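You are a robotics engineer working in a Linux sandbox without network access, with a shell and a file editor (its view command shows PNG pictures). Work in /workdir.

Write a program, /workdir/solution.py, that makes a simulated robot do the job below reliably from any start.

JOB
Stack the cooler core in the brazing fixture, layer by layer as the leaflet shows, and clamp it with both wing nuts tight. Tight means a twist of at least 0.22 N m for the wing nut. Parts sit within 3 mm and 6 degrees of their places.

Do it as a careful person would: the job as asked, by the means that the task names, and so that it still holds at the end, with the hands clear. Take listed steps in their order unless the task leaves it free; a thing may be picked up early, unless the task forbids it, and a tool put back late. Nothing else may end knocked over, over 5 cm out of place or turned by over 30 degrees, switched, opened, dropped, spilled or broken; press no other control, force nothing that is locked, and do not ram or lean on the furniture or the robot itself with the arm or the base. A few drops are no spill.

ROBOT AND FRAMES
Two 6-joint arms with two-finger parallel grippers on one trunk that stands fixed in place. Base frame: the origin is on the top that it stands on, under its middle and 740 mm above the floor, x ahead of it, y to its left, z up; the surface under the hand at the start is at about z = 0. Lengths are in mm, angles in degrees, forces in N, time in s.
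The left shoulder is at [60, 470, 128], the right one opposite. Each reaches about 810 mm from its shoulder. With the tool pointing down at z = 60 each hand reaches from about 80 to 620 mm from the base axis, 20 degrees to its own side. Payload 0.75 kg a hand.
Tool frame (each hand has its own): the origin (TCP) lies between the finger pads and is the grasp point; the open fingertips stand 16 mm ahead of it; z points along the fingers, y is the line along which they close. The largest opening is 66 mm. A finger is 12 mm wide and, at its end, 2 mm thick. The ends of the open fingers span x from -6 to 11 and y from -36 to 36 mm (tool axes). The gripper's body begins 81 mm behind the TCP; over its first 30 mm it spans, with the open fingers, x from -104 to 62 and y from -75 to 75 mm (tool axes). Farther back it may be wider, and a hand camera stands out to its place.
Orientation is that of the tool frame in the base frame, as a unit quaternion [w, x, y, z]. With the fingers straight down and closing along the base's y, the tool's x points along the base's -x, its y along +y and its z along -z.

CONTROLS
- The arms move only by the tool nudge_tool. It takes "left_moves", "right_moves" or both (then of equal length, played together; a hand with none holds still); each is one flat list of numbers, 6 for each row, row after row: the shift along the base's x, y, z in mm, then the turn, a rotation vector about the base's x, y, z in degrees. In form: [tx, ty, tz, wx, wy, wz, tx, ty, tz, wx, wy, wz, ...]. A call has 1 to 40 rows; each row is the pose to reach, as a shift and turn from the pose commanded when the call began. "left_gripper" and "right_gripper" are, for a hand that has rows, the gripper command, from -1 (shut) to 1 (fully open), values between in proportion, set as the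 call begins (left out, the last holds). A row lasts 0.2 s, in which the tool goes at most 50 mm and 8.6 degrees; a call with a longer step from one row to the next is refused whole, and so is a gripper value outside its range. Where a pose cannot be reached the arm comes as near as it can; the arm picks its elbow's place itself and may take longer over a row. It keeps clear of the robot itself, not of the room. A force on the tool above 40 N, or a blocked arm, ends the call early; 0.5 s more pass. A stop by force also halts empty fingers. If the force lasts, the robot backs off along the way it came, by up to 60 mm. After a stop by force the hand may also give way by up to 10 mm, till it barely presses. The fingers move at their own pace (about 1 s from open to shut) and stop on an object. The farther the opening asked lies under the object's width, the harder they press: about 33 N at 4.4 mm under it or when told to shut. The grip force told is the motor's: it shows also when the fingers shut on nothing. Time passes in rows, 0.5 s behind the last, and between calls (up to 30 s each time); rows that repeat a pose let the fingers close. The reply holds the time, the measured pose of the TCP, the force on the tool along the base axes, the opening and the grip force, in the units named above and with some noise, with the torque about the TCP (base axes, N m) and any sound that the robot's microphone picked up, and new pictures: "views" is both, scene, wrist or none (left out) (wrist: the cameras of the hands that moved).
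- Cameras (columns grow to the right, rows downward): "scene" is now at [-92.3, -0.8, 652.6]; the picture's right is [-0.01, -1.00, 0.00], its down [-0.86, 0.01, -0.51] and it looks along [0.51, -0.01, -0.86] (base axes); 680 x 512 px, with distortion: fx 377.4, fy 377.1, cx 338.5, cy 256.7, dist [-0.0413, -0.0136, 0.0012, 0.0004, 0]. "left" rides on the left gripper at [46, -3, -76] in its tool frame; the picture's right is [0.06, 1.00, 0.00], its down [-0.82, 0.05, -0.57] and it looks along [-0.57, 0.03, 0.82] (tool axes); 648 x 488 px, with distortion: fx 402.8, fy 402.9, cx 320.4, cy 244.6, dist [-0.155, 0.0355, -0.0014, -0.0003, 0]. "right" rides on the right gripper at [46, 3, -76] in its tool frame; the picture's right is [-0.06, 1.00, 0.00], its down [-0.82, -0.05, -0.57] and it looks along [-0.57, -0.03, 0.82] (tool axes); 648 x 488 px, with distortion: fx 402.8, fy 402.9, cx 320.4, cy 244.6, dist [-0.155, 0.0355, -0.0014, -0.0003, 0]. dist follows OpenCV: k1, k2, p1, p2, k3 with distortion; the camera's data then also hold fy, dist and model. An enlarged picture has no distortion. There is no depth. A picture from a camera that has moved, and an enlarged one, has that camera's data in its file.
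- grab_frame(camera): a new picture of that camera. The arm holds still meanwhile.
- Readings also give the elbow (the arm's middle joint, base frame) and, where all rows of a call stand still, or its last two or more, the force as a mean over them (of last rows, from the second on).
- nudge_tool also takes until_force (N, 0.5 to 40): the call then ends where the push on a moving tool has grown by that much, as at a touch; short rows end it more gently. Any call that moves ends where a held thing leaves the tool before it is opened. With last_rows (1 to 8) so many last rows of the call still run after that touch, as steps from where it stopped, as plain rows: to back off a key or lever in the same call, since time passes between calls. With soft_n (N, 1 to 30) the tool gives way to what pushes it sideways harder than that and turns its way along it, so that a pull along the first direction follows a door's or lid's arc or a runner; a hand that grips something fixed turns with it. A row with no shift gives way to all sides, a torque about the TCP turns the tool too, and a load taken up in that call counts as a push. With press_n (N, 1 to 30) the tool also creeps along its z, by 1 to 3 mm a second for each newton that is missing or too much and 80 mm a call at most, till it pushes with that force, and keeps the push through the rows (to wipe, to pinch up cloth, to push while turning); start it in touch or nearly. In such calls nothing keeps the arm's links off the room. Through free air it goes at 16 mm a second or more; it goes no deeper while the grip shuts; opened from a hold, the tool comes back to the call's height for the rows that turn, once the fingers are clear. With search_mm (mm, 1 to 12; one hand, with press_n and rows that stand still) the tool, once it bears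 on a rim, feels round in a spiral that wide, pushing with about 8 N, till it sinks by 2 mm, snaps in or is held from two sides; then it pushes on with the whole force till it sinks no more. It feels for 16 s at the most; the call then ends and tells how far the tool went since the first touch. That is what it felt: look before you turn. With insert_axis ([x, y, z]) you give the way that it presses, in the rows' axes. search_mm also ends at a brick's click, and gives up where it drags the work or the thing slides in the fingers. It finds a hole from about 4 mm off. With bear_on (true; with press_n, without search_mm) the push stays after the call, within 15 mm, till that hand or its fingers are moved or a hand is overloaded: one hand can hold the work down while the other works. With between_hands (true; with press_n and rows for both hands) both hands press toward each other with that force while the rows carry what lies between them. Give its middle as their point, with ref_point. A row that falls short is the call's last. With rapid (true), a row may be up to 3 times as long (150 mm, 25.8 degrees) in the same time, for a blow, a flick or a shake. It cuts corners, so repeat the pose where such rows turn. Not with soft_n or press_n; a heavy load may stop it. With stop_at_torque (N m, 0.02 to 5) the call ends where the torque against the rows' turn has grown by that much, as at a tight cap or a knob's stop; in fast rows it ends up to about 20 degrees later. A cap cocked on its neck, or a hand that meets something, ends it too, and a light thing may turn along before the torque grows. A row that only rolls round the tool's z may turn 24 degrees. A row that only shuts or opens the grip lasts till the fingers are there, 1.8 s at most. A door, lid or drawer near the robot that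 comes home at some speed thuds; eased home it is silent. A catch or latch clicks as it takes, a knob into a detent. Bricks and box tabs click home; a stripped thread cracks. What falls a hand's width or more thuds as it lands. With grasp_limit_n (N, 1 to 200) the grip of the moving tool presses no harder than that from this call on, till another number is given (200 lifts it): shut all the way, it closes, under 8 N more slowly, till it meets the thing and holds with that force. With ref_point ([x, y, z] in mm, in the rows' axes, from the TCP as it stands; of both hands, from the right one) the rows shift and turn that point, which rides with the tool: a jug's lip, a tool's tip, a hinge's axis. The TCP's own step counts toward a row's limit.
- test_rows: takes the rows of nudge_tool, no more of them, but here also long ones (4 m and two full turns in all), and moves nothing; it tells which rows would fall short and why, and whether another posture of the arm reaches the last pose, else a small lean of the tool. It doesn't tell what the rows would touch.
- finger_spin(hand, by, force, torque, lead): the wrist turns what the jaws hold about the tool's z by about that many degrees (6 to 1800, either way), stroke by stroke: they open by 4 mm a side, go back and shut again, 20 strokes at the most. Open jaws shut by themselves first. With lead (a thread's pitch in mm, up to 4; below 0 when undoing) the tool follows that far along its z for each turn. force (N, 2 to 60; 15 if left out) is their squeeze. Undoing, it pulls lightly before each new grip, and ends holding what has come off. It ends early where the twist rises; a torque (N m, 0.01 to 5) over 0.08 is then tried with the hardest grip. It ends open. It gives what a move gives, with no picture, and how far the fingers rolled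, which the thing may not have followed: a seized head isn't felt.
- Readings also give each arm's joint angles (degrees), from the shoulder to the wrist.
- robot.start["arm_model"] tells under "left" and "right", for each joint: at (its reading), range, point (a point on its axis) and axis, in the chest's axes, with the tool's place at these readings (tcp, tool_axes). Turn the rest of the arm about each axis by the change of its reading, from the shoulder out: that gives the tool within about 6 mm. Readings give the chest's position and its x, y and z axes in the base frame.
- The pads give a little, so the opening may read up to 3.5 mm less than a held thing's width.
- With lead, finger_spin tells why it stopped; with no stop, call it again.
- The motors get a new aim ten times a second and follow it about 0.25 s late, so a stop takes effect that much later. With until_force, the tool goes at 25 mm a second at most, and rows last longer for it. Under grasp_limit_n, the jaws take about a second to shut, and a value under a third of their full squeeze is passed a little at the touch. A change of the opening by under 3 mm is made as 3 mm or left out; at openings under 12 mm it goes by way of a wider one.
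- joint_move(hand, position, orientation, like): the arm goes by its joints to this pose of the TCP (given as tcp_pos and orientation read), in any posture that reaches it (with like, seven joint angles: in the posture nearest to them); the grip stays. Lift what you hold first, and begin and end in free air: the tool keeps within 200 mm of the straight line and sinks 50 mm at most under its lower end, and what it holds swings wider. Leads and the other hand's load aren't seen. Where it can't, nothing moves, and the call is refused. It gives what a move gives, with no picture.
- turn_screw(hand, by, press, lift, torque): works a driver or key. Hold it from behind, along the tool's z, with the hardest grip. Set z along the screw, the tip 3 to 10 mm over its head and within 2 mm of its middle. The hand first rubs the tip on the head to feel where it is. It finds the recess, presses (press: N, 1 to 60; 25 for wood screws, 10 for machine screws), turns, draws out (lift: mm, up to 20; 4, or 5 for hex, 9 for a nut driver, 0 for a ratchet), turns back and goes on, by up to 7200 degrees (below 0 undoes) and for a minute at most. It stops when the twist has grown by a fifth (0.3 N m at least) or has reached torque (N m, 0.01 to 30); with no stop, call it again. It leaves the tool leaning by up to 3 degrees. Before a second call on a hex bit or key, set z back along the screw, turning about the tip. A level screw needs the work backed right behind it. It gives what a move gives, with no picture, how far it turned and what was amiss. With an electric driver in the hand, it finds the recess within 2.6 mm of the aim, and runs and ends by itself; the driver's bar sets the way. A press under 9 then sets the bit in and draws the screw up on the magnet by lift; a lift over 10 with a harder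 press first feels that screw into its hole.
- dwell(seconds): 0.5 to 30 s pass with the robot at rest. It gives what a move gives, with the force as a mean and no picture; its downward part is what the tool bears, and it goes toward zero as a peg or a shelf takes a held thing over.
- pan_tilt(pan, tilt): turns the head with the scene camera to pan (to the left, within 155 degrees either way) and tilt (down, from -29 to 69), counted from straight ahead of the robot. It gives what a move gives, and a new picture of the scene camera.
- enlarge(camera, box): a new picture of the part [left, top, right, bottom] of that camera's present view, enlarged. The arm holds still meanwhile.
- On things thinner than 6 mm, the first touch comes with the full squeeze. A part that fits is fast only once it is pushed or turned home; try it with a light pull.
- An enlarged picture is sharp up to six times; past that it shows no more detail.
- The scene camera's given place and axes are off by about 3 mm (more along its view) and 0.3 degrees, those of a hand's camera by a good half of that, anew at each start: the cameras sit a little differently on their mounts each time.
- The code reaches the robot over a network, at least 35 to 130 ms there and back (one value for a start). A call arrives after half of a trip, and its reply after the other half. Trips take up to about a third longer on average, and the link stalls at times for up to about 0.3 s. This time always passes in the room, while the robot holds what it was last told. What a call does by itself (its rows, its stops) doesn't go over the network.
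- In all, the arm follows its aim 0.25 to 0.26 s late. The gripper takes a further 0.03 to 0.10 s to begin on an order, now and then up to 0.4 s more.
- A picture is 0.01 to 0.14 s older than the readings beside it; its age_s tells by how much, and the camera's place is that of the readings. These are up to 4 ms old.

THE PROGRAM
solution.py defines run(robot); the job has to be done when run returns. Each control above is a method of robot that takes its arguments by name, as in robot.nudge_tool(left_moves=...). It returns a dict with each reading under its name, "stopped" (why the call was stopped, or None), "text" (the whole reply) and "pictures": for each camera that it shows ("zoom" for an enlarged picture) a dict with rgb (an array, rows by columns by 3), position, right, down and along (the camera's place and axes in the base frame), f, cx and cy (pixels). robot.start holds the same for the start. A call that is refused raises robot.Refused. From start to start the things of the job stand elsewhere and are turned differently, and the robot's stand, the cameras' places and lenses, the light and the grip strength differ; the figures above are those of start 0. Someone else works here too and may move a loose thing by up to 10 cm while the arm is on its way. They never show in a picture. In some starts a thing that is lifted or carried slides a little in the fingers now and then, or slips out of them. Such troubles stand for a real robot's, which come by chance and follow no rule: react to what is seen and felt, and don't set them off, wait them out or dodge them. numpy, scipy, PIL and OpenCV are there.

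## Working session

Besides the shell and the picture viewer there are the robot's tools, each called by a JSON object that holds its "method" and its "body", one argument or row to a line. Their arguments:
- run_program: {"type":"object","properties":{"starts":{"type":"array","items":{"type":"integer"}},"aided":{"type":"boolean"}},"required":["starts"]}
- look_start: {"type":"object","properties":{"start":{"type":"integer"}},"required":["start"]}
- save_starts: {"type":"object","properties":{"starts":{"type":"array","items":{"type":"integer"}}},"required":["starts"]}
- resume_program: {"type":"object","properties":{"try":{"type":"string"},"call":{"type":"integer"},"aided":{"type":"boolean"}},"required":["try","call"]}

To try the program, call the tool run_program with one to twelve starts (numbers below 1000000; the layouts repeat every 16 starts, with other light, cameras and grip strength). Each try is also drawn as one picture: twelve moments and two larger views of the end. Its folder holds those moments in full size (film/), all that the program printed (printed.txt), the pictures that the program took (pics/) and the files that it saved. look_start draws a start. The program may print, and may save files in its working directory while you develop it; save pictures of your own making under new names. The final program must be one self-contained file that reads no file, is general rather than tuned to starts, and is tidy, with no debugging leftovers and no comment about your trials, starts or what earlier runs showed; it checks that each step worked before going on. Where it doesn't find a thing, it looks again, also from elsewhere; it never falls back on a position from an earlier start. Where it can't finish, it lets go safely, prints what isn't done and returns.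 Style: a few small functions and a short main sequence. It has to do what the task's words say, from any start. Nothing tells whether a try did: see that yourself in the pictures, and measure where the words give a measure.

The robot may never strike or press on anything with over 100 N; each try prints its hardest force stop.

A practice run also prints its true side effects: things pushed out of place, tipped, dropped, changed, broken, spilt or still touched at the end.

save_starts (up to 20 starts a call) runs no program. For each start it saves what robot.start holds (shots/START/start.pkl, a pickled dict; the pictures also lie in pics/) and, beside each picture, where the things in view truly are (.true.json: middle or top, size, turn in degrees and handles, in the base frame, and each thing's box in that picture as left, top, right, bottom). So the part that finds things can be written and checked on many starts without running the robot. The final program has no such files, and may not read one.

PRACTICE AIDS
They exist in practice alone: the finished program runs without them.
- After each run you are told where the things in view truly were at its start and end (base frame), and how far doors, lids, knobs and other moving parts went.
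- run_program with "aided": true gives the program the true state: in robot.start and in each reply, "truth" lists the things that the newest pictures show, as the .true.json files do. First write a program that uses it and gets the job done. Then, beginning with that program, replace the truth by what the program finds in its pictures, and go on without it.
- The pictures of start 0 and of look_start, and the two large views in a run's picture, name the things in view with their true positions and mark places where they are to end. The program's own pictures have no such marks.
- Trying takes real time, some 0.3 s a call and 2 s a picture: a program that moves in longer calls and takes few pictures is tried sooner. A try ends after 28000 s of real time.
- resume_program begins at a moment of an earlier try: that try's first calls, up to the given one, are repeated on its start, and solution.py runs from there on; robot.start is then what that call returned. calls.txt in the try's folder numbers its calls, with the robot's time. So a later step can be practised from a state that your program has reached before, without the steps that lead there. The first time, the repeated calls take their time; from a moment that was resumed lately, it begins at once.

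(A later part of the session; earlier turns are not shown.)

```bash
cd /workdir; cat src/30* src/40*
```

```text
# ---------------------------------------------------------------- fitting edges in pictures

def grown(image, by):
    return cv2.dilate(image, cv2.getStructuringElement(cv2.MORPH_ELLIPSE, (2 * by + 1,) * 2))


def softened(maps, tolerance):
    """Maps that also answer up to some pixels beside what they show."""
    return np.stack([cv2.GaussianBlur(grown(m, int(tolerance / 2)), (0, 0), tolerance / 2) for m in maps])


class View:
    """One picture with its lens and the camera's pose as the robot tells it."""

    def __init__(self, picture):
        self.image = cv2.GaussianBlur(picture['rgb'].astype(np.float32), (0, 0), 0.6)
        self.size = np.array(self.image.shape[1::-1])
        self.focal = np.array([picture['f'], picture.get('fy', picture['f'])])
        self.centre = np.array([picture['cx'], picture['cy']])
        self.lens = picture.get('dist', [0] * 5)
        self.pose = from_axes([picture['right'], picture['down'], picture['along']], picture['position'])
        self.open = np.ones(self.image.shape[:2], np.uint8)
        rows = self.image[::4]
        self.grain = np.median(np.linalg.norm(rows[:, 2:] - rows[:, :-2], axis=2) / (rows[:, 1:-1].mean(2) + 25))

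    def pixels(self, points):
        """Where points of the camera's frame show."""
        x, y = np.moveaxis(np.clip(points[..., :2] / np.maximum(points[..., 2:], 1), -1.4, 1.4), -1, 0)
        k1, k2, p1, p2, _ = self.lens
        r2 = x * x + y * y
        gain = 1 + k1 * r2 + k2 * r2 * r2 + 2 * p1 * y + 2 * p2 * x
        return np.stack([x * gain + p2 * r2, y * gain + p1 * r2], -1) * self.focal + self.centre

    def margin(self, pixels):
        return np.minimum(pixels, self.size - 1 - pixels).min(-1)

    def sees(self, pixels):
        seen = self.margin(pixels) > 4
        seen[seen] = self.open[tuple(pixels[seen].round().astype(int).T[::-1])] > 0
        return seen

    def colours(self, pixels):
        return cv2.remap(self.image, pixels.astype(np.float32), None, cv2.INTER_LINEAR,
                         borderMode=cv2.BORDER_REPLICATE)

    def cover(self, points, rim):
        """Marks the image of a convex body, and a rim round it, as hidden."""
        ahead = points[points[:, 2] > 5]
        if len(ahead) > 2:
            hull = cv2.convexHull(self.pixels(ahead).round().astype(np.int32))
            cv2.fillConvexPoly(self.open, hull, 0)
            cv2.polylines(self.open, [hull], True, 0, 2 * rim)

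    def edge_maps(self):
        """How much of an edge each pixel shows, for eight directions across it."""
        tone = np.log(self.image + 25)
        gx, gy = cv2.Sobel(tone, -1, 1, 0, scale=1 / 8), cv2.Sobel(tone, -1, 0, 1, scale=1 / 8)
        xx, xy, yy = [cv2.GaussianBlur((a * b).sum(2), (0, 0), 0.8) for a, b in ((gx, gx), (gx, gy), (gy, gy))]
        maps = []
        for angle in np.arange(8) * np.pi / 8:
            c, s = float(np.cos(angle)), float(np.sin(angle))
            across = c * c * xx + 2 * c * s * xy + s * s * yy
            strength = np.sqrt(np.maximum(4 * across - 3 * (xx + yy), 0))
            maps.append(np.clip((strength - 0.012) / 0.05, 0, 1) * self.open)
        return maps

    def nearest_edges(self, pixels, normals, reach):
        """Along each normal: how far off the likeliest edge lies, and how clear it is."""
        steps = np.arange(-reach - 1, reach + 1.01, 0.5)
        lines = pixels[:, None] + steps[:, None] * normals[:, None]
        aside = normals[:, None, ::-1] * (1, -1)
        profile = sum(self.colours(lines + offset * aside) for offset in (-2, 0, 2)) / 3
        slope = np.linalg.norm(profile[:, 2:] - profile[:, :-2], axis=2) / (profile.mean((1, 2))[:, None] + 25)
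        before, at, after, steps = slope[:, :-2], slope[:, 1:-1], slope[:, 2:], steps[2:-2]
        merit = ((at >= before) & (at > after)) * np.minimum(at, 0.12) * np.exp(-1.4 * (steps / reach) ** 2)
        best = np.arange(len(pixels)), merit.argmax(1)
        before, at, after = before[best], at[best], after[best]
        fine = 0.25 * np.clip((before - after) / np.minimum(before - 2 * at + after, -1e-6), -1, 1)
        return steps[best[1]] + fine, np.clip((at - min(self.grain, 0.04)) / 0.04, 0, 1) * (merit[best] > 0)


def expected_edges(view, scene, x, spacing):
    """The edge points that a scene should show: pixels, normals, derivatives by x, and whose they are.

    scene(x) lists (shape, pose in the camera's frame, weight); a weight of 0 only hides the others.
    """
    items = scene(x)
    own, owner, tangents = [], [], []
    for k, (shape, pose, weight) in enumerate(items):
        if weight:
            eye = inverse(pose)[:3, 3]
            points, along = shape.outline(eye, spacing / weight * max(np.linalg.norm(eye), 90) / view.focal[0])
            own.append(points)
            owner.append(np.full(len(points), k))
            tangents.append(along @ pose[:3, :3].T)
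    own, owner, tangents = np.vstack(own), np.concatenate(owner), np.vstack(tangents)

    def in_camera(items):
        poses = np.array([pose for _, pose, _ in items])[owner]
        return np.einsum('nij,nj->ni', poses[:, :3, :3], own) + poses[:, :3, 3]

    points = in_camera(items)
    seen = view.sees(view.pixels(points)) & (points[:, 2] > 20)
    for shape, pose, _ in items:
        back = inverse(pose)
        seen[seen] = ~shape.hides(back[:3, 3], apply(back, points[seen]))
    own, owner, points = own[seen], owner[seen], points[seen]
    pixels = view.pixels(points)
    normals = (view.pixels(points + 0.1 * tangents[seen]) - pixels)[:, ::-1] * (-1, 1)
    normals /= np.linalg.norm(normals, axis=1, keepdims=True) + 1e-9
    slopes = np.stack([(view.pixels(in_camera(scene(x + step))) - pixels) / 0.01 for step in np.eye(len(x)) / 100], -1)
    return pixels, normals, slopes, owner


def search(view, scene, prior, tolerances=(12, 8, 5, 3, 2)):
    """A rough fit from afar: many guesses at x, the best of which breed while the tolerance shrinks."""
    size = len(prior)
    pixels, normals, slopes, _ = expected_edges(view, scene, np.zeros(size), 8)
    if len(pixels) < 10:
        return np.zeros(size)
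    random = np.random.default_rng(0)
    some = random.permutation(len(pixels))[:300]
    pixels, normals, slopes = pixels[some], normals[some], slopes[some]
    direction = np.round(np.arctan2(normals[:, 1], normals[:, 0]) / np.pi * 8).astype(int) % 8
    stiffness, effect = np.linalg.inv(prior), np.einsum('nij,nik->jk', slopes, slopes) / len(slopes)
    guesses = random.normal(size=(4000, size)) @ np.linalg.cholesky(prior).T * 1.3
    sharp = view.edge_maps()
    for tolerance in tolerances:
        maps = softened(sharp, tolerance)
        jitter = np.linalg.cholesky(np.linalg.inv(effect * size / tolerance ** 2 + 4 * stiffness))
        for _ in range(2):
            shifts = (guesses @ slopes.reshape(-1, size).T).reshape(len(guesses), -1, 2)
            at = np.clip(pixels + shifts + 0.5, 0, view.size - 1).astype(int)
            merit = maps[direction, at[..., 1], at[..., 0]].mean(1) - 0.003 * (guesses @ stiffness * guesses).sum(1)
            best = guesses[np.argsort(-merit)[:80]]
            guesses = np.vstack([best, np.repeat(best, 20, 0) + random.normal(size=(1600, size)) @ jitter.T])
    return best[0]


class Fit:
    """The x, drawn toward 0 by its prior covariance, that lays scenes on the edges of their views."""

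    def __init__(self, shots, prior, guess=None, reaches=(5, 3, 3)):
        self.x = np.zeros(len(prior)) if guess is None else guess
        stiffness = np.linalg.inv(prior)
        for reach in reaches:
            rows = [self.measure(view, scene, reach) for view, scene in shots]
            slopes, offsets, clear, self.owner = (np.concatenate(part) for part in zip(*rows))
            step = np.zeros(len(prior))
            for _ in range(6):
                weights = clear / (1 + ((offsets - slopes @ step) / (0.3 * reach)) ** 2) ** 2 / 4
                information = slopes.T @ (slopes * weights[:, None]) + stiffness
                step = np.linalg.solve(information, slopes.T @ (weights * offsets) - stiffness @ self.x)
            self.x = self.x + step
        self.covariance = np.linalg.inv(information)
        self.matched, self.slopes = clear * (np.abs(offsets - slopes @ step) < 0.6 * reach), slopes

    def measure(self, view, scene, reach):
        pixels, normals, slopes, owner = expected_edges(view, scene, self.x, 7)
        offsets, clear = view.nearest_edges(pixels, normals, reach) if len(pixels) else (owner, owner)
        return np.einsum('ni,nij->nj', normals, slopes), offsets, clear, owner

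    def quality(self, item=None):
        """The share of the expected edges that were found, of all items or of one."""
        mine = self.matched if item is None else self.matched[self.owner == item]
        return mine.sum() / max(len(mine), 12)

    def support(self, unknowns):
        """The least share that was found of the edges that tell one of these unknowns."""
        telling = self.slopes[:, unknowns] ** 2
        return (self.matched @ telling / (telling.sum(0) + 1)).min()


def crest_match(view, kind, pose, doubt):
    """Shifts a fin in its plane till its crests cover the bright stripes that show. Gives how well, and the pose."""
    (axis, count), size = CRESTS[kind], SIZES[kind]
    order, cell = [axis, 1 - axis, 2], size[axis] / (count + 0.5) / 12
    comb = np.zeros((12 * count - 11, round(size[1 - axis] / cell)), np.float32)
    comb[::12] = 1
    across, along = ((np.arange(length + 80) - (length + 79) / 2) * cell for length in comb.shape)
    points = np.stack(np.broadcast_arrays(across[:, None], along, size[2]), -1)[..., order]
    pixels = view.pixels(apply(inverse(view.pose) @ pose, points))
    tone, seen = np.log(view.colours(pixels).mean(2) + 25), view.sees(pixels)
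    stripes = cv2.dilate(tone - (np.roll(tone, 6, 0) + np.roll(tone, -6, 0)) / 2, np.ones((3, 1))) * seen
    usual = np.maximum(cv2.dilate(cv2.blur(cv2.dilate(stripes, np.ones((13, 1))), (15, 25)), np.ones((25, 25))), 0.1)
    merit = cv2.matchTemplate(np.float32((np.clip(stripes / usual, 0, 1) - 0.35) * seen), comb, cv2.TM_CCORR)
    merit /= 0.65 * max((seen[40:-40, 40:-40] * comb).sum(), comb.sum() / 4)
    shifts = (np.indices(merit.shape).reshape(2, -1).T[:, order[:2]] - 40) * cell
    merit = merit.ravel() - 0.002 * (shifts ** 2 / np.diag(doubt)[:2]).sum(1)
    return merit.max(), pose @ flat(*shifts[merit.argmax()])


def locate_fin(view, fin, doubt):
    """Corrects a fin's pose in its plane by its crests, whose edges are too alike to fit. Tells whether it shows."""
    merit, pose = max((crest_match(view, fin.kind, fin.pose @ flat(yaw=yaw), doubt)
                       for yaw in np.arange(-10, 10.1, 0.5) if yaw ** 2 <= 4 * doubt[5, 5]), key=first)
    if merit > 0.35:
        fin.pose = pose
    return merit > 0.35


def locate(view, thing, doubt, screens=(), must_tell=(0, 1), guesses=None, least=0.45):
    """Corrects a thing's pose, or the best of several guesses at it, by a view.

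    Gives the doubt that is left, or None if the thing doesn't show there.
    """
    if thing.kind in CRESTS and (lies_flat(thing.pose) or not thing.astray):
        return doubt if locate_fin(view, thing, doubt) else None
    back = inverse(view.pose)
    screens = [(other.shape, back @ other.pose, 0) for other in screens if other is not thing]

    def fitted(pose):
        def scene(x):
            return [(thing.shape, back @ moved(pose, x), 1), *screens]
        fits = [Fit([(view, scene)], doubt, guess) for guess in (search(view, scene, doubt), None)]
        return max(fits, key=Fit.quality), pose
    fit, pose = max(map(fitted, guesses or [thing.pose]), key=lambda entry: entry[0].quality())
    if fit.quality() < least or fit.support(must_tell) < 0.25:
        return None
    thing.pose = moved(pose, fit.x)
    return fit.covariance

# ---------------------------------------------------------------- the table as the head camera sees it

MAP_CORNER, MAP_SIZE, MAP_HEIGHT = np.array([-80, -600]), (800, 1240), 5.0
WANTED = {'fixture': 1, 'graphite block': 1, 'thick plate': 2, 'thin sheet': 2, 'wide fin': 2, 'pressure bar': 1,
          'narrow fin': 1, 'long bar': 2, 'short bar': 4, 'wing nut': 2}
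SMALL = {'short bar', 'wing nut'}
ROBOT = [(0, 0, [(25, 50), (700, 30)]), *[(60, y, [(10, 108), (75, 70), (250, 58)]) for y in (-470, 470)]]


def cells(points):
    """Indices into a map, which has one cell to the square mm."""
    indices = np.clip(points[..., :2] - MAP_CORNER + 0.5, 0, np.subtract(MAP_SIZE, 1)).astype(int)
    return indices[..., 0], indices[..., 1]


def paint(image, points, value, corner=MAP_CORNER):
    hull = cv2.convexHull(((points[:, 1::-1] - corner[::-1]) * 16).round().astype(np.int32))
    cv2.fillConvexPoly(image, hull, value, cv2.LINE_8, 4)


class TopView:
    """A camera's pictures laid flat on the table, with where they differ from its bare top."""

    def __init__(self, views):
        self.views, self.eye = views, views[0].pose[:3, 3]
        layers = np.array([self.laid_flat(view) for view in views])
        best = np.take_along_axis(layers, layers[..., 3:].argmax(0)[None], 0)[0]
        seen, self.light = best[..., 3] > 0, best[..., :3].mean(2)
        tint = cv2.GaussianBlur(best[..., :3] / (3 * self.light[..., None] + 3), (0, 0), 0.7)
        bare = np.median(tint[seen], axis=0)
        for _ in range(2):
            plain = seen & (np.abs(tint - bare).sum(2) < 0.05)
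            bare = self.smooth(tint * plain[..., None]) / self.smooth(plain)[..., None]
        self.filled = np.where(seen, np.clip((np.abs(tint - bare).sum(2) - 0.035) / 0.04, 0, 1), 1).astype(np.float32)
        self.light /= self.smooth(self.light * plain) / self.smooth(plain)
        wide = cv2.distanceTransform((self.filled > 0.3).astype(np.uint8), cv2.DIST_L2, 5) > 66
        bulky = cv2.distanceTransform(1 - wide.astype(np.uint8), cv2.DIST_L2, 5) < 70
        self.filled[bulky] *= 0.4
        self.unknown = self.filled.copy()

    @staticmethod
    def laid_flat(view):
        """A view's colours at each place of the map, and how far inside the picture the place lies."""
        places = np.dstack([*np.indices(MAP_SIZE), np.zeros(MAP_SIZE)]) + (*MAP_CORNER, MAP_HEIGHT)
        pixels = view.pixels(apply(inverse(view.pose), places))
        return np.dstack([view.colours(pixels), np.float32(view.margin(pixels) * view.sees(pixels))])

    @staticmethod
    def smooth(image):
        small = cv2.resize(image.astype(np.float32), None, fx=0.05, fy=0.05, interpolation=cv2.INTER_AREA)
        return cv2.resize(cv2.GaussianBlur(small, (0, 0), 3), MAP_SIZE[::-1]) + 1e-6

    def silhouette(self, kind, pose):
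        """A thing's image in the map: the window that it lies in, and the masks of all of it and of its top."""
        def image(points):
            rays = apply(pose, points) - self.eye
            return self.eye + rays * (MAP_HEIGHT - self.eye[2]) / rays[:, 2:]
        points = image(SHAPES[kind].points)
        low, high = np.array(cells(points.min(0) - 10)), np.array(cells(points.max(0) + 10)) + 1
        whole, top = np.zeros((2, *(high - low)), np.uint8)
        for body in SHAPES[kind].bodies:
            paint(whole, image(body), 1, MAP_CORNER + low)
            paint(top, image(body[body[:, 2] > 0.4 * body[:, 2].max()]), 1, MAP_CORNER + low)
        return np.s_[low[0]:high[0], low[1]:high[1]], whole, top

    def likeness(self, kind, pose, filled=None):
        """Near 1 where a thing of that kind fills its image and has bare table round it."""
        window, whole, top = self.silhouette(kind, pose)
        filled = (self.unknown if filled is None else filled)[window]
        inside = min(cv2.mean(filled, part)[0] for part in (top, top & grown(1 - top, 4)))
        return inside - cv2.mean(filled, grown(whole, 6) - grown(whole, 1))[0]

    def merit(self, kind, pose):
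        """The likeness, less a fine for a wrong tone: the graphite is darker than the table, the plates lighter."""
        window, _, top = self.silhouette(kind, pose)
        lighter = np.median(self.light[window][top > 0]) - 0.95
        wrong = lighter if kind == 'graphite block' else -lighter if kind in ON_RACK else 0
        return self.likeness(kind, pose) - np.clip(wrong, 0, 0.3)

    def explain(self, thing):
        window, whole, _ = self.silhouette(thing.kind, thing.pose)
        self.unknown[window][grown(whole, 3) > 0] = 0

    def proposals(self, kind):
        """The places (x, y, yaw) where a box of that kind's size fits best."""
        length, width = np.array(SIZES[kind][:2]) // 4 * 2 + 1
        small = cv2.resize(self.unknown, None, fx=0.5, fy=0.5, interpolation=cv2.INTER_AREA)
        found, rise = [], (RACK_TOP * (kind in ON_RACK) + SIZES[kind][2] / 2 - MAP_HEIGHT) / self.eye[2]
        for yaw in range(0, 180, 5):
            turn = cv2.getRotationMatrix2D(np.divide(small.shape[::-1], 2), -yaw, 1)
            turn[:, 2] += 370 - np.divide(small.shape[::-1], 2)
            turned = cv2.warpAffine(small, turn, (740, 740), borderValue=1)
            box, near, far = (cv2.boxFilter(turned, -1, (int(width + rim), int(length + rim)), normalize=False)
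                              for rim in (0, 2, 10))
            merit = box / (length * width) - (far - near) / (8 * (length + width + 12))
            for i, j in np.argwhere((merit > 0.3) & (merit == cv2.dilate(merit, np.ones((9, 9))))):
                place = 2 * (cv2.invertAffineTransform(turn) @ (j, i, 1))[::-1] + MAP_CORNER + 0.5
                found.append((merit[i, j], *(place + (self.eye[:2] - place) * rise), yaw))
        best = []
        for _, *place in sorted(found, reverse=True):
            inside = np.abs(place[:2] - MAP_CORNER - np.divide(MAP_SIZE, 2)) < np.divide(MAP_SIZE, 2) - 30
            if len(best) < 20 and inside.all() and all(np.hypot(*np.subtract(place, other)[:2]) > 25 for other in best):
                best.append(place)
        return best

    def settle(self, kind, place):
        """The pose near a place at which a thing of that kind fits its image best."""
        def pose(x):
            return flat(x[0], x[1], RACK_TOP * (kind in ON_RACK), x[2])

        def unlike(x):
            return -self.likeness(kind, pose(x), self.filled)
        if kind == 'wing nut':
            place = min((np.add(place, (*shift, turn)) for shift in product((-6, 0, 6), repeat=2)
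                         for turn in range(0, 180, 20)), key=unlike)
        simplex = np.vstack([np.zeros(3), np.diag([4, 4, 300 / max(SIZES[kind])])]) + place
        options = {'initial_simplex': simplex, 'xatol': 0.3, 'fatol': 0.01}
        return pose(minimize(unlike, place, method='Nelder-Mead', options=options).x)

    def tallest_unknown(self):
        """For each place, how tall something unexplained may stand there and still fit the picture."""
        there = cv2.morphologyEx((self.unknown > 0.3).astype(np.uint8), cv2.MORPH_OPEN, np.ones((7, 7)))
        solid, heights = there, there * np.float32(15)
        for height in range(15, 200, 10):
            scale = (self.eye[2] - MAP_HEIGHT) / (self.eye[2] - height)
            stretch = np.c_[np.eye(2) * scale, (self.eye[:2] - MAP_CORNER)[::-1] * (1 - scale)]
            solid = solid & cv2.warpAffine(there, stretch, MAP_SIZE[::-1], borderValue=1,
                                           flags=cv2.INTER_NEAREST | cv2.WARP_INVERSE_MAP)
            heights += solid * np.float32(10)
        heights[:45 - MAP_CORNER[0]] = 0
        for x, y, rings in ROBOT:
            paint(heights, circle(x, y, 0, rings[0][1] + 15), 0)
        return heights


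def missing(things):
    """The kinds of which there are too few, each as often as it lacks."""
    return [kind for kind, count in WANTED.items() for _ in range(count - sum(t.kind == kind for t in things))]


def take_stock(top, things):
    """Adds those things to a list that it lacks and that show in a top view, the big ones first."""
    for thing in things:
        top.explain(thing)
    for group in (SIZES.keys() - SMALL, SMALL, SMALL):
        found = [Thing(kind, top.settle(kind, place))
                 for kind in sorted(group & set(missing(things))) for place in top.proposals(kind)]
        while found := [t for t in found if t.kind in missing(things) and top.merit(t.kind, t.pose) > 0.45]:
            best = max(found, key=lambda t: top.merit(t.kind, t.pose))
            found.remove(best)
            if top.merit(best.kind, best.pose) + sharpen(top.views, best) > 1.25:
                things.append(best)
                top.explain(best)
    return things


def head_shots(views, things, poses):
    """The views that show one of the things, each with its scene; poses(x) gives the map's and the things'."""
    def scene(view):
        def items(x):
            world, places = poses(x)
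            back = inverse(view.pose) @ world
            return [(thing.shape, back @ place, 1) for thing, place in zip(things, places)]
        return items
    middles = np.array([thing.pose[:3, 3] for thing in things])
    return [(view, scene(view)) for view in views
            if view.margin(view.pixels(apply(inverse(view.pose), middles))).max() > -40]


def sharpen(views, thing):
    """Shifts and turns a thing on its support till its edges fit; gives the share of them that was found."""
    def pose(x):
        return thing.pose @ flat(x[0], x[1], 0, x[2])
    shots = head_shots(views, [thing], lambda x: (np.eye(4), [pose(x)]))
    if not shots:
        return 0
    fit = Fit(shots, spread(2, 2, 3), reaches=(3, 2, 2))
    thing.pose = pose(fit.x)
    return fit.quality()


class Head:
    """The scene camera. It keeps one aim, so that all its pictures share one error."""

    TILES = [(left, top, left + 240, top + 181) for top in (108, 282) for left in (10, 220, 430)]

    def __init__(self, robot):
        self.robot, self.correction = robot, np.eye(4)
        self.whole = View(robot.pan_tilt(pan=0, tilt=58)['pictures']['scene'])

    def enlarged(self, box):
        view = View(self.robot.enlarge(camera='scene', box=[int(edge) for edge in box])['pictures']['zoom'])
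        view.pose = self.correction @ view.pose
        return view

    def picture(self):
        view = View(self.robot.grab_frame(camera='scene')['pictures']['scene'])
        view.pose = self.correction @ view.pose
        return view

    def tiles(self):
        return [self.enlarged(box) for box in self.TILES]

    def close_up(self, points):
        pixels = self.whole.pixels(apply(inverse(self.correction @ self.whole.pose), points))
        half = self.whole.size * max((np.ptp(pixels, axis=0) / self.whole.size).max() + 0.02, 1 / 6) / 2
        middle = np.clip((pixels.min(0) + pixels.max(0)) / 2, half, self.whole.size - half)
        return self.enlarged([*(middle - half), *(middle + half)])

    def level(self, views, things):
        """Corrects the camera's height and lean, and the views', so that the big things have their known sizes."""
        things = [thing for thing in things if 'fin' not in thing.kind and thing.size[0] > 100]
        eye = views[0].pose[:3, 3]

        def poses(x):
            error = frame(eye) @ frame((0, 0, x[0]), (x[1], x[2], 0)) @ frame(-eye)
            places = []
            for thing, (dx, dy, dz, turn) in zip(things, x[3:].reshape(-1, 4)):
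                seen, ray = apply(error, thing.pose[:3, 3]), error[:3, :3] @ (thing.pose[:3, 3] - eye)
                middle = seen + ray * (thing.pose[2, 3] + dz - seen[2]) / ray[2]
                places.append(flat(*(middle + (dx, dy, 0)), yaw_of(thing.pose) + turn))
            return inverse(error), places
        prior = spread(6, 0.4, 0.4, *[(2, 2, 3 if thing.kind in ON_RACK else 0.1, 2) for thing in things])
        self.correction = inverse(poses(Fit(head_shots(views, things, poses), prior).x)[0])
        for view in views:
            view.pose = self.correction @ view.pose
```

```bash
cd /workdir; cat src/45* src/50*
```

```text
# ---------------------------------------------------------------- finding a thing that lies anyhow

ASTRAY = spread(3, 3, 3, 2, 2, 3)


def changes(view, before):
    """Clues to a thing: a view with maps of its new edges, by direction, and a last one of where it has changed."""
    change = np.log(view.image + 25) - np.log(before.image + 25)
    change = cv2.blur(np.abs(change - np.median(change, axis=(0, 1))).mean(2), (3, 3))
    edges = [np.maximum(new - grown(old, 1), 0) for new, old in zip(view.edge_maps(), before.edge_maps())]
    return view, edges + [np.where(before.open, np.clip(change / 0.08 - 0.4, 0, 1), np.float32(0.3))]


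def features(view, thing):
    """Clues to a thing: a view with maps of its edges, by direction, and a last one of where stripes show a fin."""
    edges = view.edge_maps()
    stripes = cv2.morphologyEx(np.max(edges, axis=0), cv2.MORPH_CLOSE, np.ones((7, 7)))
    return view, edges + [cv2.morphologyEx(stripes, cv2.MORPH_OPEN, np.ones((11, 11))) * (thing.kind in CRESTS)]


def looked_up(view, maps, which, pixels):
    at = np.clip(pixels + 0.5, 0, view.size - 1).astype(int)
    return maps[which, at[..., 1], at[..., 0]] * (view.margin(pixels) > 0)


def placed(poses, points):
    return np.swapaxes(poses[:, :3, :3] @ points.T + poses[:, :3, 3:], 1, 2)


def agreement(thing, poses, view, maps):
    """For many poses of a thing at once: how well a view's clues show its edges, and its area with a border."""
    shape, poses = thing.shape, inverse(view.pose) @ poses
    points, along, edge = shape.along_edges(np.arange(len(shape.starts)), shape.lengths.sum() / 90)
    starts, scale = view.pixels(placed(poses, points)), view.focal[0] / poses[:, 2, 3:]
    runs = view.pixels(placed(poses, points + along)) - starts
    eyes = np.c_[-np.einsum('nji,nj->ni', poses[:, :3, :3], poses[:, :3, 3]), np.ones(len(poses))]
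    lengths = np.linalg.norm(runs, axis=2) + 1e-9
    shown, border = (lengths / scale * mask[:, edge] for mask in (shape.shown(eyes), shape.bordering(eyes)))
    across = np.round(np.arctan2(runs[..., 0], -runs[..., 1]) / np.pi * 8).astype(int) % 8
    edges = looked_up(view, maps, across, starts) - 0.1 * (view.margin(starts) > 0)
    out = runs[..., ::-1] * (1, -1) * (3 * scale / lengths)[..., None]
    out *= np.sign((out * (starts - starts.mean(1, keepdims=True))).sum(2, keepdims=True))
    area = looked_up(view, maps, 8, starts - out) - 0.7 * looked_up(view, maps, 8, starts + out)
    return (edges * shown).sum(1) / (0.5 * shown.sum(1) + 28) + 0.6 * (area * border).sum(1) / (border.sum(1) + 5)


def plausibility(thing, poses, ground):
    """For many poses of a thing at once: a fine for sinking into the ground, and a prize for lying flat on it."""
    inner = np.maximum(np.subtract(thing.size, 8), 0)
    underside = placed(poses, lattice(block(*inner[:2], 0), (20, 20, 99))[::2])
    gaps = underside[..., 2] - ground[cells(underside)]
    sunk = np.clip(-gaps, 0, 10).mean(1) + np.maximum(-placed(poses, thing.shape.points)[..., 2].min(1), 0)
    hovering = np.minimum(np.abs(np.percentile(gaps, 15, axis=1)), np.abs(poses[:, 2, 3] - RACK_TOP) + 1)
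    return lies_flat(poses) * (0.3 - 0.04 * np.minimum(hovering, 8)) - 0.05 * sunk


def motions(shifts, turns):
    poses = np.tile(np.eye(4), (len(shifts), 1, 1))
    poses[:, :3, :3], poses[:, :3, 3] = turns.as_matrix(), shifts
    return poses


def first_guesses(thing, evidence, ground, around, reach, random, count=24000):
    """Poses of a thing's middle near a point, mostly where the pictures have changed; every other one lies flat."""
    places = random.normal(around[:2], reach, (8 * count, 2))
    places = np.c_[places, ground[cells(places)] + thing.size[2] / 2 + 60 * random.random(len(places)) ** 4]
    odds = 0.02 + sum(looked_up(view, maps, 8, view.pixels(apply(inverse(view.pose), places))) for view, maps in evidence)
    turns = np.c_[random.uniform(0, 360, count), random.laplace(0, 20, (count, 2)) * (np.arange(count) % 2)[:, None]]
    return motions(random.choice(places, count, p=odds / odds.sum()), Rotation.from_euler('ZYX', turns, degrees=True))


def hunt(thing, evidence, ground, around, reach):
    """The pose near a point that agrees best with the clues of several views; many guesses improve side by side."""
    random, middle, poses = np.random.default_rng(), frame((0, 0, -thing.size[2] / 2)), None
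    radii = np.sqrt(np.sum(np.square(thing.size)) - np.square(thing.size)) / 2

    def merits(poses):
        return (sum(agreement(thing, poses @ middle, *clues) for clues in soft) + plausibility(thing, poses @ middle, ground)
                - 0.03 * ((poses[:, :2, 3] - around[:2]) ** 2).sum(1) / reach ** 2)
    for tolerance, count in ((8, 200), (5, 75), (3, 30), (1.5, 10), (0.8, 3)):
        soft = [(view, softened(maps, tolerance * view.focal[0] / np.linalg.norm(view.pose[:3, 3] - around)))
                for view, maps in evidence]
        poses = first_guesses(thing, soft, ground, around, reach, random) if poses is None else poses
        poses = poses[np.argsort(-np.hstack([merits(part) for part in np.array_split(poses, 6)]))]
        poses = np.vstack([poses[lies_flat(poses)][:count], poses[~lies_flat(poses)][:count]])
        for _ in range(5):
            brood = np.repeat(poses, 1200 // count, 0)
            steps = random.normal(size=(len(brood), 6)) * tolerance * 0.6 * random.lognormal(0, 0.7, (len(brood), 1))
            steps[::1200 // count], steps[lies_flat(brood), 3:5] = 0, 0
            brood = brood @ motions(steps[:, :3], Rotation.from_rotvec(steps[:, 3:] / radii))
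            poses = brood[merits(brood).reshape(len(poses), -1).argmax(1) + np.arange(0, len(brood), 1200 // count)]
    best = poses[merits(poses).argmax()]
    alike = [frame(turn=turn) for turn in Rotation.create_group('O').as_rotvec(degrees=True)]
    alike = [best @ turn for turn in alike if np.allclose(np.abs(turn[:3, :3]) @ thing.size, thing.size)]
    return (best if thing.kind == 'wing nut' else max(alike, key=lambda pose: pose[2, 2])) @ middle

# ---------------------------------------------------------------- the arms

DOWN = frame(turn=(0, 180, 0))
JOINTS = [0, 1, 3, 4, 5, 6]
WAIST, SHOULDER, ELBOW, ROLL, PITCH, SPIN = range(6)
FULL_GAP = 66.0
SCATTER = np.array([0.06, 0.12, 0.08, 0.08, 0.08, 0.08])
STIFFNESS = np.array([150, 150, 150, 20, 20, 20])  # N m a radian
FIRST_DOUBT = spread(1.5, 1.5, 1.5, 2.5, 2.5, 2, [3] * 3, [1.5] * 3, [0.2] * 3)


def pointing_down(x, y, z, yaw=0, lean=0):
    return flat(x, y, z, yaw) @ DOWN @ frame(turn=(0, lean, 0))


class Chain:
    """An arm's links, as its model tells them."""

    def __init__(self, model, chest):
        self.zero, self.limits, self.axes = (np.array(model[key])[JOINTS] for key in ('at', 'range', 'axis'))
        self.limits[ELBOW, 0] = 19
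        self.axes /= np.linalg.norm(self.axes, axis=1, keepdims=True)
        self.pivots = np.array(model['point'])[JOINTS] + chest
        self.tool = from_axes(model['tool_axes'], np.add(model['tcp'], chest))
        self.sense = np.sign(self.axes[SPIN] @ self.tool[:3, 2])

    def motion(self, joints):
        """The tool's pose, and its shift and turn along the base's axes for a degree of each joint."""
        pose, axes, pivots = np.eye(4), [], []
        for axis, pivot, angle in zip(self.axes, self.pivots, joints - self.zero):
            axes.append(pose[:3, :3] @ axis)
            pivots.append(apply(pose, pivot))
            link = frame(turn=axis * angle)
            link[:3, 3] = pivot - link[:3, :3] @ pivot
            pose = pose @ link
        pose = pose @ self.tool
        return pose, np.c_[np.radians(np.cross(axes, pose[:3, 3] - pivots)), axes].T

    def pose(self, joints):
        return self.motion(joints)[0]

    def solve(self, pose, joints=None):
        """The joints for a pose, next to the given ones or else with the elbow up; None if out of reach."""
        if joints is None:
            bearing = pose[:3, 3] - self.pivots[WAIST]
            joints = np.array([np.degrees(np.arctan2(bearing[1], bearing[0])) * self.axes[WAIST, 2], 10, 80, 0, 80, 0])
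            start = self.pose(joints)
            joints[SPIN] = step_between(start, pose)[5] * self.sense
        for _ in range(25):
            now, slopes = self.motion(joints)
            step = np.linalg.solve(slopes.T @ slopes + 1e-4 * np.eye(6), slopes.T @ row_between(now, pose))
            joints = joints + step * min(1, 25 / (np.abs(step).max() + 1e-9))
            if np.abs(step).max() < 1e-3:
                return joints
        return None


class Arm:
    """One arm with its gripper and camera. Its poses are the true ones, in the head camera's map.

    The errors of its readings are six joint offsets, a shift of its foot and six of the camera's mount.
    A joint rests anywhere between two lags behind its aim, and moves only once the aim has passed one.
    """

    def __init__(self, robot, hand):
        self.robot, self.hand, self.side = robot, hand, 1 if hand == 'left' else -1
        self.chain = Chain(robot.start['arm_model'][hand], robot.start['chest position'])
        self.errors, self.doubt = np.zeros(15), FIRST_DOUBT
        self.lags = np.array([(-0.12, 0.18), (-0.05, 0.55), (0, 0.75), (-0.12, 0.2), (-0.2, 0.15), (-0.15, 0.2)])
        self.held, self.hold, self.grip, self.halted, self.asked = None, None, None, False, {}
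        self.read(robot.start)
        self.aim = self.joints
        self.mount = inverse(self.chain.tool) @ View(robot.start['pictures'][hand]).pose

    def read(self, reply):
        self.reply, self.gap = reply, reply[f'{self.hand}_finger_gap']
        told = frame(reply[f'{self.hand}_tcp_pos'])
        told[:3, :3] = Rotation.from_quat(np.roll(reply[f'{self.hand}_orientation'], -1)).as_matrix()
        joints = np.array(reply[f'{self.hand}_joint angles'])[JOINTS]
        pose, slopes = self.chain.motion(joints)
        self.joints = joints + np.linalg.solve(slopes.T @ slopes + np.eye(6), slopes.T @ row_between(pose, told))

    def pose_at(self, joints, errors=None):
        errors = self.errors if errors is None else errors
        return frame(errors[6:9]) @ self.chain.pose(joints + errors[:6])

    @property
    def pose(self):
        return self.pose_at(self.joints)

    def joints_for(self, pose, near=None, spare=1):
        """The readings at which the tool truly has that pose; None if it can't, with some degrees to spare."""
        joints = self.chain.solve(frame(-self.errors[6:9]) @ pose, None if near is None else near + self.errors[:6])
        if joints is None:
            return None
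        joints -= self.errors[:6]
        if near is None:
            joints[SPIN] = (joints[SPIN] + 180) % 360 - 180
        room = np.minimum(joints - self.chain.limits[:, 0], self.chain.limits[:, 1] - joints)
        return joints if (room > spare).all() else None

    def need(self, pose, near=None):
        joints = self.joints_for(pose, near)
        if joints is None:
            raise Trouble(f'the {self.hand} arm does not reach {pose[:3, 3].round()}')
        return joints

    # ------------------------------------------------------------ moving

    def sag(self, joints):
        """How far each joint yields to a weight of 1 N on the tool."""
        return -np.degrees(np.degrees(self.chain.motion(joints)[1][2]) / 1000 / STIFFNESS)

    def strain(self, joints, weight):
        """The torque on the shoulder, in N m, from the arm itself and a weight on the tool."""
        own = np.sin(np.radians(joints[SHOULDER] + np.array([11.3, joints[ELBOW]]))) @ (6.8, 4.15)
        return own + weight * np.radians(self.sag(joints)[SHOULDER]) * STIFFNESS[SHOULDER]

    def lags_at(self, joints):
        """How far each joint rests behind its aim after a turn up and down; both grow with the load."""
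        carried = self.sag(joints) * (self.held.weight if self.held else 0)
        own = np.outer(np.arange(6) == SHOULDER, (0.04, 0.235)) * self.strain(joints, 0)
        return self.lags + own + carried[:, None]

    def moves(self, aims):
        """A list of joint aims as the robot's rows."""
        rows = np.array([row_between(self.chain.pose(self.aim), self.chain.pose(aim)) for aim in aims])
        for before, turn in zip(rows[:, 3:], rows[1:, 3:]):
            if np.linalg.norm(turn - before) > 180:
                turn -= 360 * turn / np.linalg.norm(turn)
        return {f'{self.hand}_moves': rows.ravel().tolist()}

    def meets_body(self, poses):
        """Asks whether the robot would stop the arm short of its own body on a way through some poses."""
        key = poses[-1].round(2).tobytes()
        if key not in self.asked:
            aims = [self.joints_for(pose) for pose in poses]
            self.asked[key] = any(aim is None for aim in aims) or 'body' in self.robot.test_rows(
                **self.moves([*np.linspace(self.aim, aims[0], 5)[1:], *aims[1:]]))['text']
        return self.asked[key]

    def send(self, aims, **options):
        """Plays a list of joint aims, one row each. Gives why the robot stopped, or None."""
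        for begin in range(0, len(aims), 20):
            part, lag = aims[begin:begin + 20], self.joints - self.aim
            self.read(self.robot.nudge_tool(**self.moves(part), **options))
            self.aim = part[-1]
            if stopped := self.reply['stopped']:
                self.aim, self.halted = self.joints - lag, True
            if self.held and ('left the tool' in (stopped or '') or self.gap < self.hold.width / 2):
                lost, self.held = self.held, None
                lost.astray, lost.pose = True, self.pose @ self.grip
                raise Trouble(f'the {lost.kind} slipped out of the {self.hand} hand')
            if stopped:
                return stopped
        return None

    def jump(self, joints):
        """Goes by the joints to an aim that is told outright, so that the aim is known again."""
        pose = self.chain.pose(joints)
        self.read(self.robot.joint_move(
            hand=self.hand, position=pose[:3, 3].tolist(), like=np.insert(joints, 2, 0).tolist(),
            orientation=np.roll(Rotation.from_matrix(pose[:3, :3]).as_quat(), 1).tolist()))
        self.aim, self.halted = joints, False

    def follow(self, path, push=None, **options):
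        """Leads the joints along a path of readings with their lags taken up, then slackens the aim against creep.

        Where the tool may touch something, push is how hard it bears down, in N. Elsewhere, what is
        left of the way tells how the lags have changed.
        """
        turns = np.diff(np.vstack([self.joints, path]), axis=0)
        moving = np.abs(turns).sum(0) > 0.04
        edge = np.arange(6), (turns[-2:].sum(0) < 0).astype(int)
        slack = self.lags_at(path[-1]).mean(1)
        lag, taut = self.joints - self.aim, np.where(moving, self.lags_at(path[-1])[edge], slack)
        taut -= self.sag(path[-1]) * (push or 0)
        shares = np.minimum(np.arange(1, len(path) + 1) / np.ceil(len(path) / 3), 1)
        aims = [joints - lag - (taut - lag) * share for joints, share in zip(path, shares)]
        if stopped := self.send(aims + [aims[-1]] * 3 + [path[-1] - slack], **options):
            raise Trouble(f'the {self.hand} arm was stopped: {stopped}')
        if push is None and not self.halted:
            left = np.clip(self.joints - path[-1], -1, 1) * moving
            self.lags += 0.25 * left[:, None]
            self.lags[edge] += 0.35 * left

    def line(self, goal, pace):
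        """The joints along a straight line to a pose, eased at both ends, with rows of up to pace mm."""
        start, row = self.pose, row_between(self.pose, goal)
        count = int(np.ceil(1.57 * max(np.linalg.norm(row[:3]) / pace, np.linalg.norm(row[3:]) / 7)))
        path = [self.joints]
        for share in eased(count):
            pose = frame(turn=row[3:] * share) @ start
            pose[:3, 3] = start[:3, 3] + row[:3] * share
            path.append(self.need(pose, path[-1]))
        return path[1:]

    def glide(self, goal, pace=25, **options):
        self.follow(self.line(goal, pace), **options)

    def swing(self, start, end):
        """The joints on the way between two postures, never lower than the line between the tool's heights."""
        ends = self.pose_at(start), self.pose_at(end)
        poses = [self.pose_at(start + (end - start) * share) for share in np.linspace(0, 1, 9)]
        rows = np.array([row_between(a, b) for a, b in zip(poses, poses[1:])])
        size = max(np.linalg.norm(rows[:, :3], axis=1).max() / 40, np.linalg.norm(rows[:, 3:], axis=1).max() / 7)
        path = []
        for share in eased(int(np.ceil(1.57 * 8 * size))):
            joints = start + (end - start) * share
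            pose = self.pose_at(joints)
            lack = ends[0][2, 3] * (1 - share) + ends[1][2, 3] * share - pose[2, 3]
            higher = self.joints_for(raised(pose, lack), joints) if lack > 0.1 else None
            path.append(joints if higher is None else higher)
        return path

    def travel(self, goal, **options):
        self.follow(self.swing(self.joints, self.need(goal)), **options)

    def trim(self, goal, within=0.6, rounds=4, **options):
        """Nudges those joints that bring the fingertips nearest to their goal in spite of their scatter."""
        weights = np.array([1, 1, 0.25, 0.5, 0.5, 1])
        for _ in range(rounds):
            error = row_between(self.pose @ frame(TIP), goal @ frame(TIP)) * weights
            if np.linalg.norm(error) < within:
                break
            slopes = self.chain.motion(self.joints + self.errors[:6])[1]
            slopes[:3] += np.radians(np.cross(slopes[3:].T, self.pose[:3, :3] @ TIP)).T
            slopes *= weights[:, None]
            steps = [np.linalg.lstsq(slopes * moving, error, rcond=None)[0] for moving in product((0, 1), repeat=6)]
            step = min(steps[1:], key=lambda step: np.sum((slopes @ step - error) ** 2)
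                       + np.sum((slopes * SCATTER * (np.abs(step) > 1e-6)) ** 2))
            self.follow([self.joints + step], **options)

    def reach(self, goal, pace=25, **options):
        self.glide(goal, pace, **options)
        self.trim(goal)

    @property
    def spin(self):
        """The last joint's angle, counted the way that a nut is screwed on."""
        return self.joints[SPIN] * self.chain.sense

    def spin_to(self, spin, pace, **options):
        """Waits for the jaws, then turns the last joint alone. Gives why the robot stopped, or None."""
        angle = spin - self.spin
        turns = np.r_[0, 0, np.linspace(0, angle, int(np.ceil(abs(angle) / pace)) + 1), angle]
        return self.send(list(self.aim + np.outer(turns * self.chain.sense, np.arange(6) == SPIN)), **options)

    def set_gap(self, gap, **options):
        self.send([self.aim] * 2, **self.jaws(gap), **options)

    def jaws(self, gap):
        return {f'{self.hand}_gripper': float(np.clip(2 * gap / FULL_GAP - 1, -1, 1))}

    def park(self):
        joints = self.need(pointing_down(230, 520 * self.side, 260))
        if np.abs(joints - self.joints).max() > 8:
            self.follow(self.swing(self.joints, joints))
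            self.jump(self.aim)

    def stretch(self, poses):
        """How far the wrist is from the shoulder at a pose."""
        return np.linalg.norm(poses[..., :3, 3] - 200 * poses[..., :3, 2] - self.chain.pivots[SHOULDER], axis=-1)

    # ------------------------------------------------------------ seeing

    def camera(self, errors=None):
        """The hand camera's pose in the tool's frame."""
        errors = self.errors if errors is None else errors
        return frame(errors[9:12], errors[12:]) @ self.mount

    def picture(self):
        """A picture from the hand with the fingers masked; the readings are renewed from its place."""
        view = View(self.robot.grab_frame(camera=self.hand)['pictures'][self.hand])
        self.joints = self.chain.solve(view.pose @ inverse(self.mount), self.joints)
        for body in on_jaws(FINGER, self.gap) + on_jaws(KNUCKLE, self.gap):
            view.cover(apply(inverse(self.camera()), body), 5)
        view.pose = self.pose @ self.camera()
        return view

    def hide_in(self, view):
        """Masks the gripper in a view of the head camera."""
        for body in [*on_jaws(FINGER, self.gap), HAND_RAIL, HAND_BODY * (1, 0.35, 1)]:
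            view.cover(apply(inverse(view.pose) @ self.pose, body), 6)
        return view

    def first_pictures(self):
        yield self.robot.start['pictures'][self.hand]
        yield self.robot.grab_frame(camera=self.hand)['pictures'][self.hand]

    def find_mount(self, picture):
        """Measures how the camera sits on the gripper from where the fingertips show."""
        fingers = Shape(*on_jaws(FINGER, self.gap))

        def scene(x):
            return [(fingers, inverse(self.camera(np.r_[np.zeros(9), x])), 1)]
        self.errors, self.doubt = np.zeros(15), FIRST_DOUBT.copy()
        view, prior = View(picture), self.doubt[9:, 9:]
        view.open[250:] = 0
        fit = Fit([(view, scene)], prior, search(view, scene, prior, (8, 5, 3)))
        if fit.quality() > 0.5:
            self.errors[9:], self.doubt[9:, 9:] = fit.x, fit.covariance + spread([0.15] * 3, [0.02] * 3)
        return fit.quality() > 0.5

    def take_bearings(self, things):
        """Compares a picture with the map and corrects the errors by it. Tells whether they matched."""
        view = self.picture()
        back = inverse(view.pose)
        slopes = np.array([step_between(view.pose, self.pose_at(self.joints, errors) @ self.camera(errors)) / 0.01
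                           for errors in self.errors + np.eye(15) / 100]).T
        prior = slopes @ self.doubt @ slopes.T + spread([0.4] * 3, [0.08] * 3)
        marks = [(t.shape, back @ t.pose, 0 if 'fin' in t.kind else 1) for t in things]

        def scene(x):
            undo = inverse(frame(x[:3], x[3:]))
            return [(shape, undo @ pose, weight) for shape, pose, weight in marks]
        fit = Fit([(view, scene)], prior, search(view, scene, prior))
        if fit.quality() > 0.6:
            gain = self.doubt @ slopes.T @ np.linalg.inv(prior)
            self.errors = self.errors + gain @ fit.x
            self.doubt = self.doubt - gain @ (prior - fit.covariance) @ gain.T
        return fit.quality() > 0.6


def eased(count):
    """Shares of a way, from just past 0 to 1, that begin and end slowly."""
    return (1 - np.cos(np.linspace(0, np.pi, max(count, 1) + 1)[1:])) / 2
```

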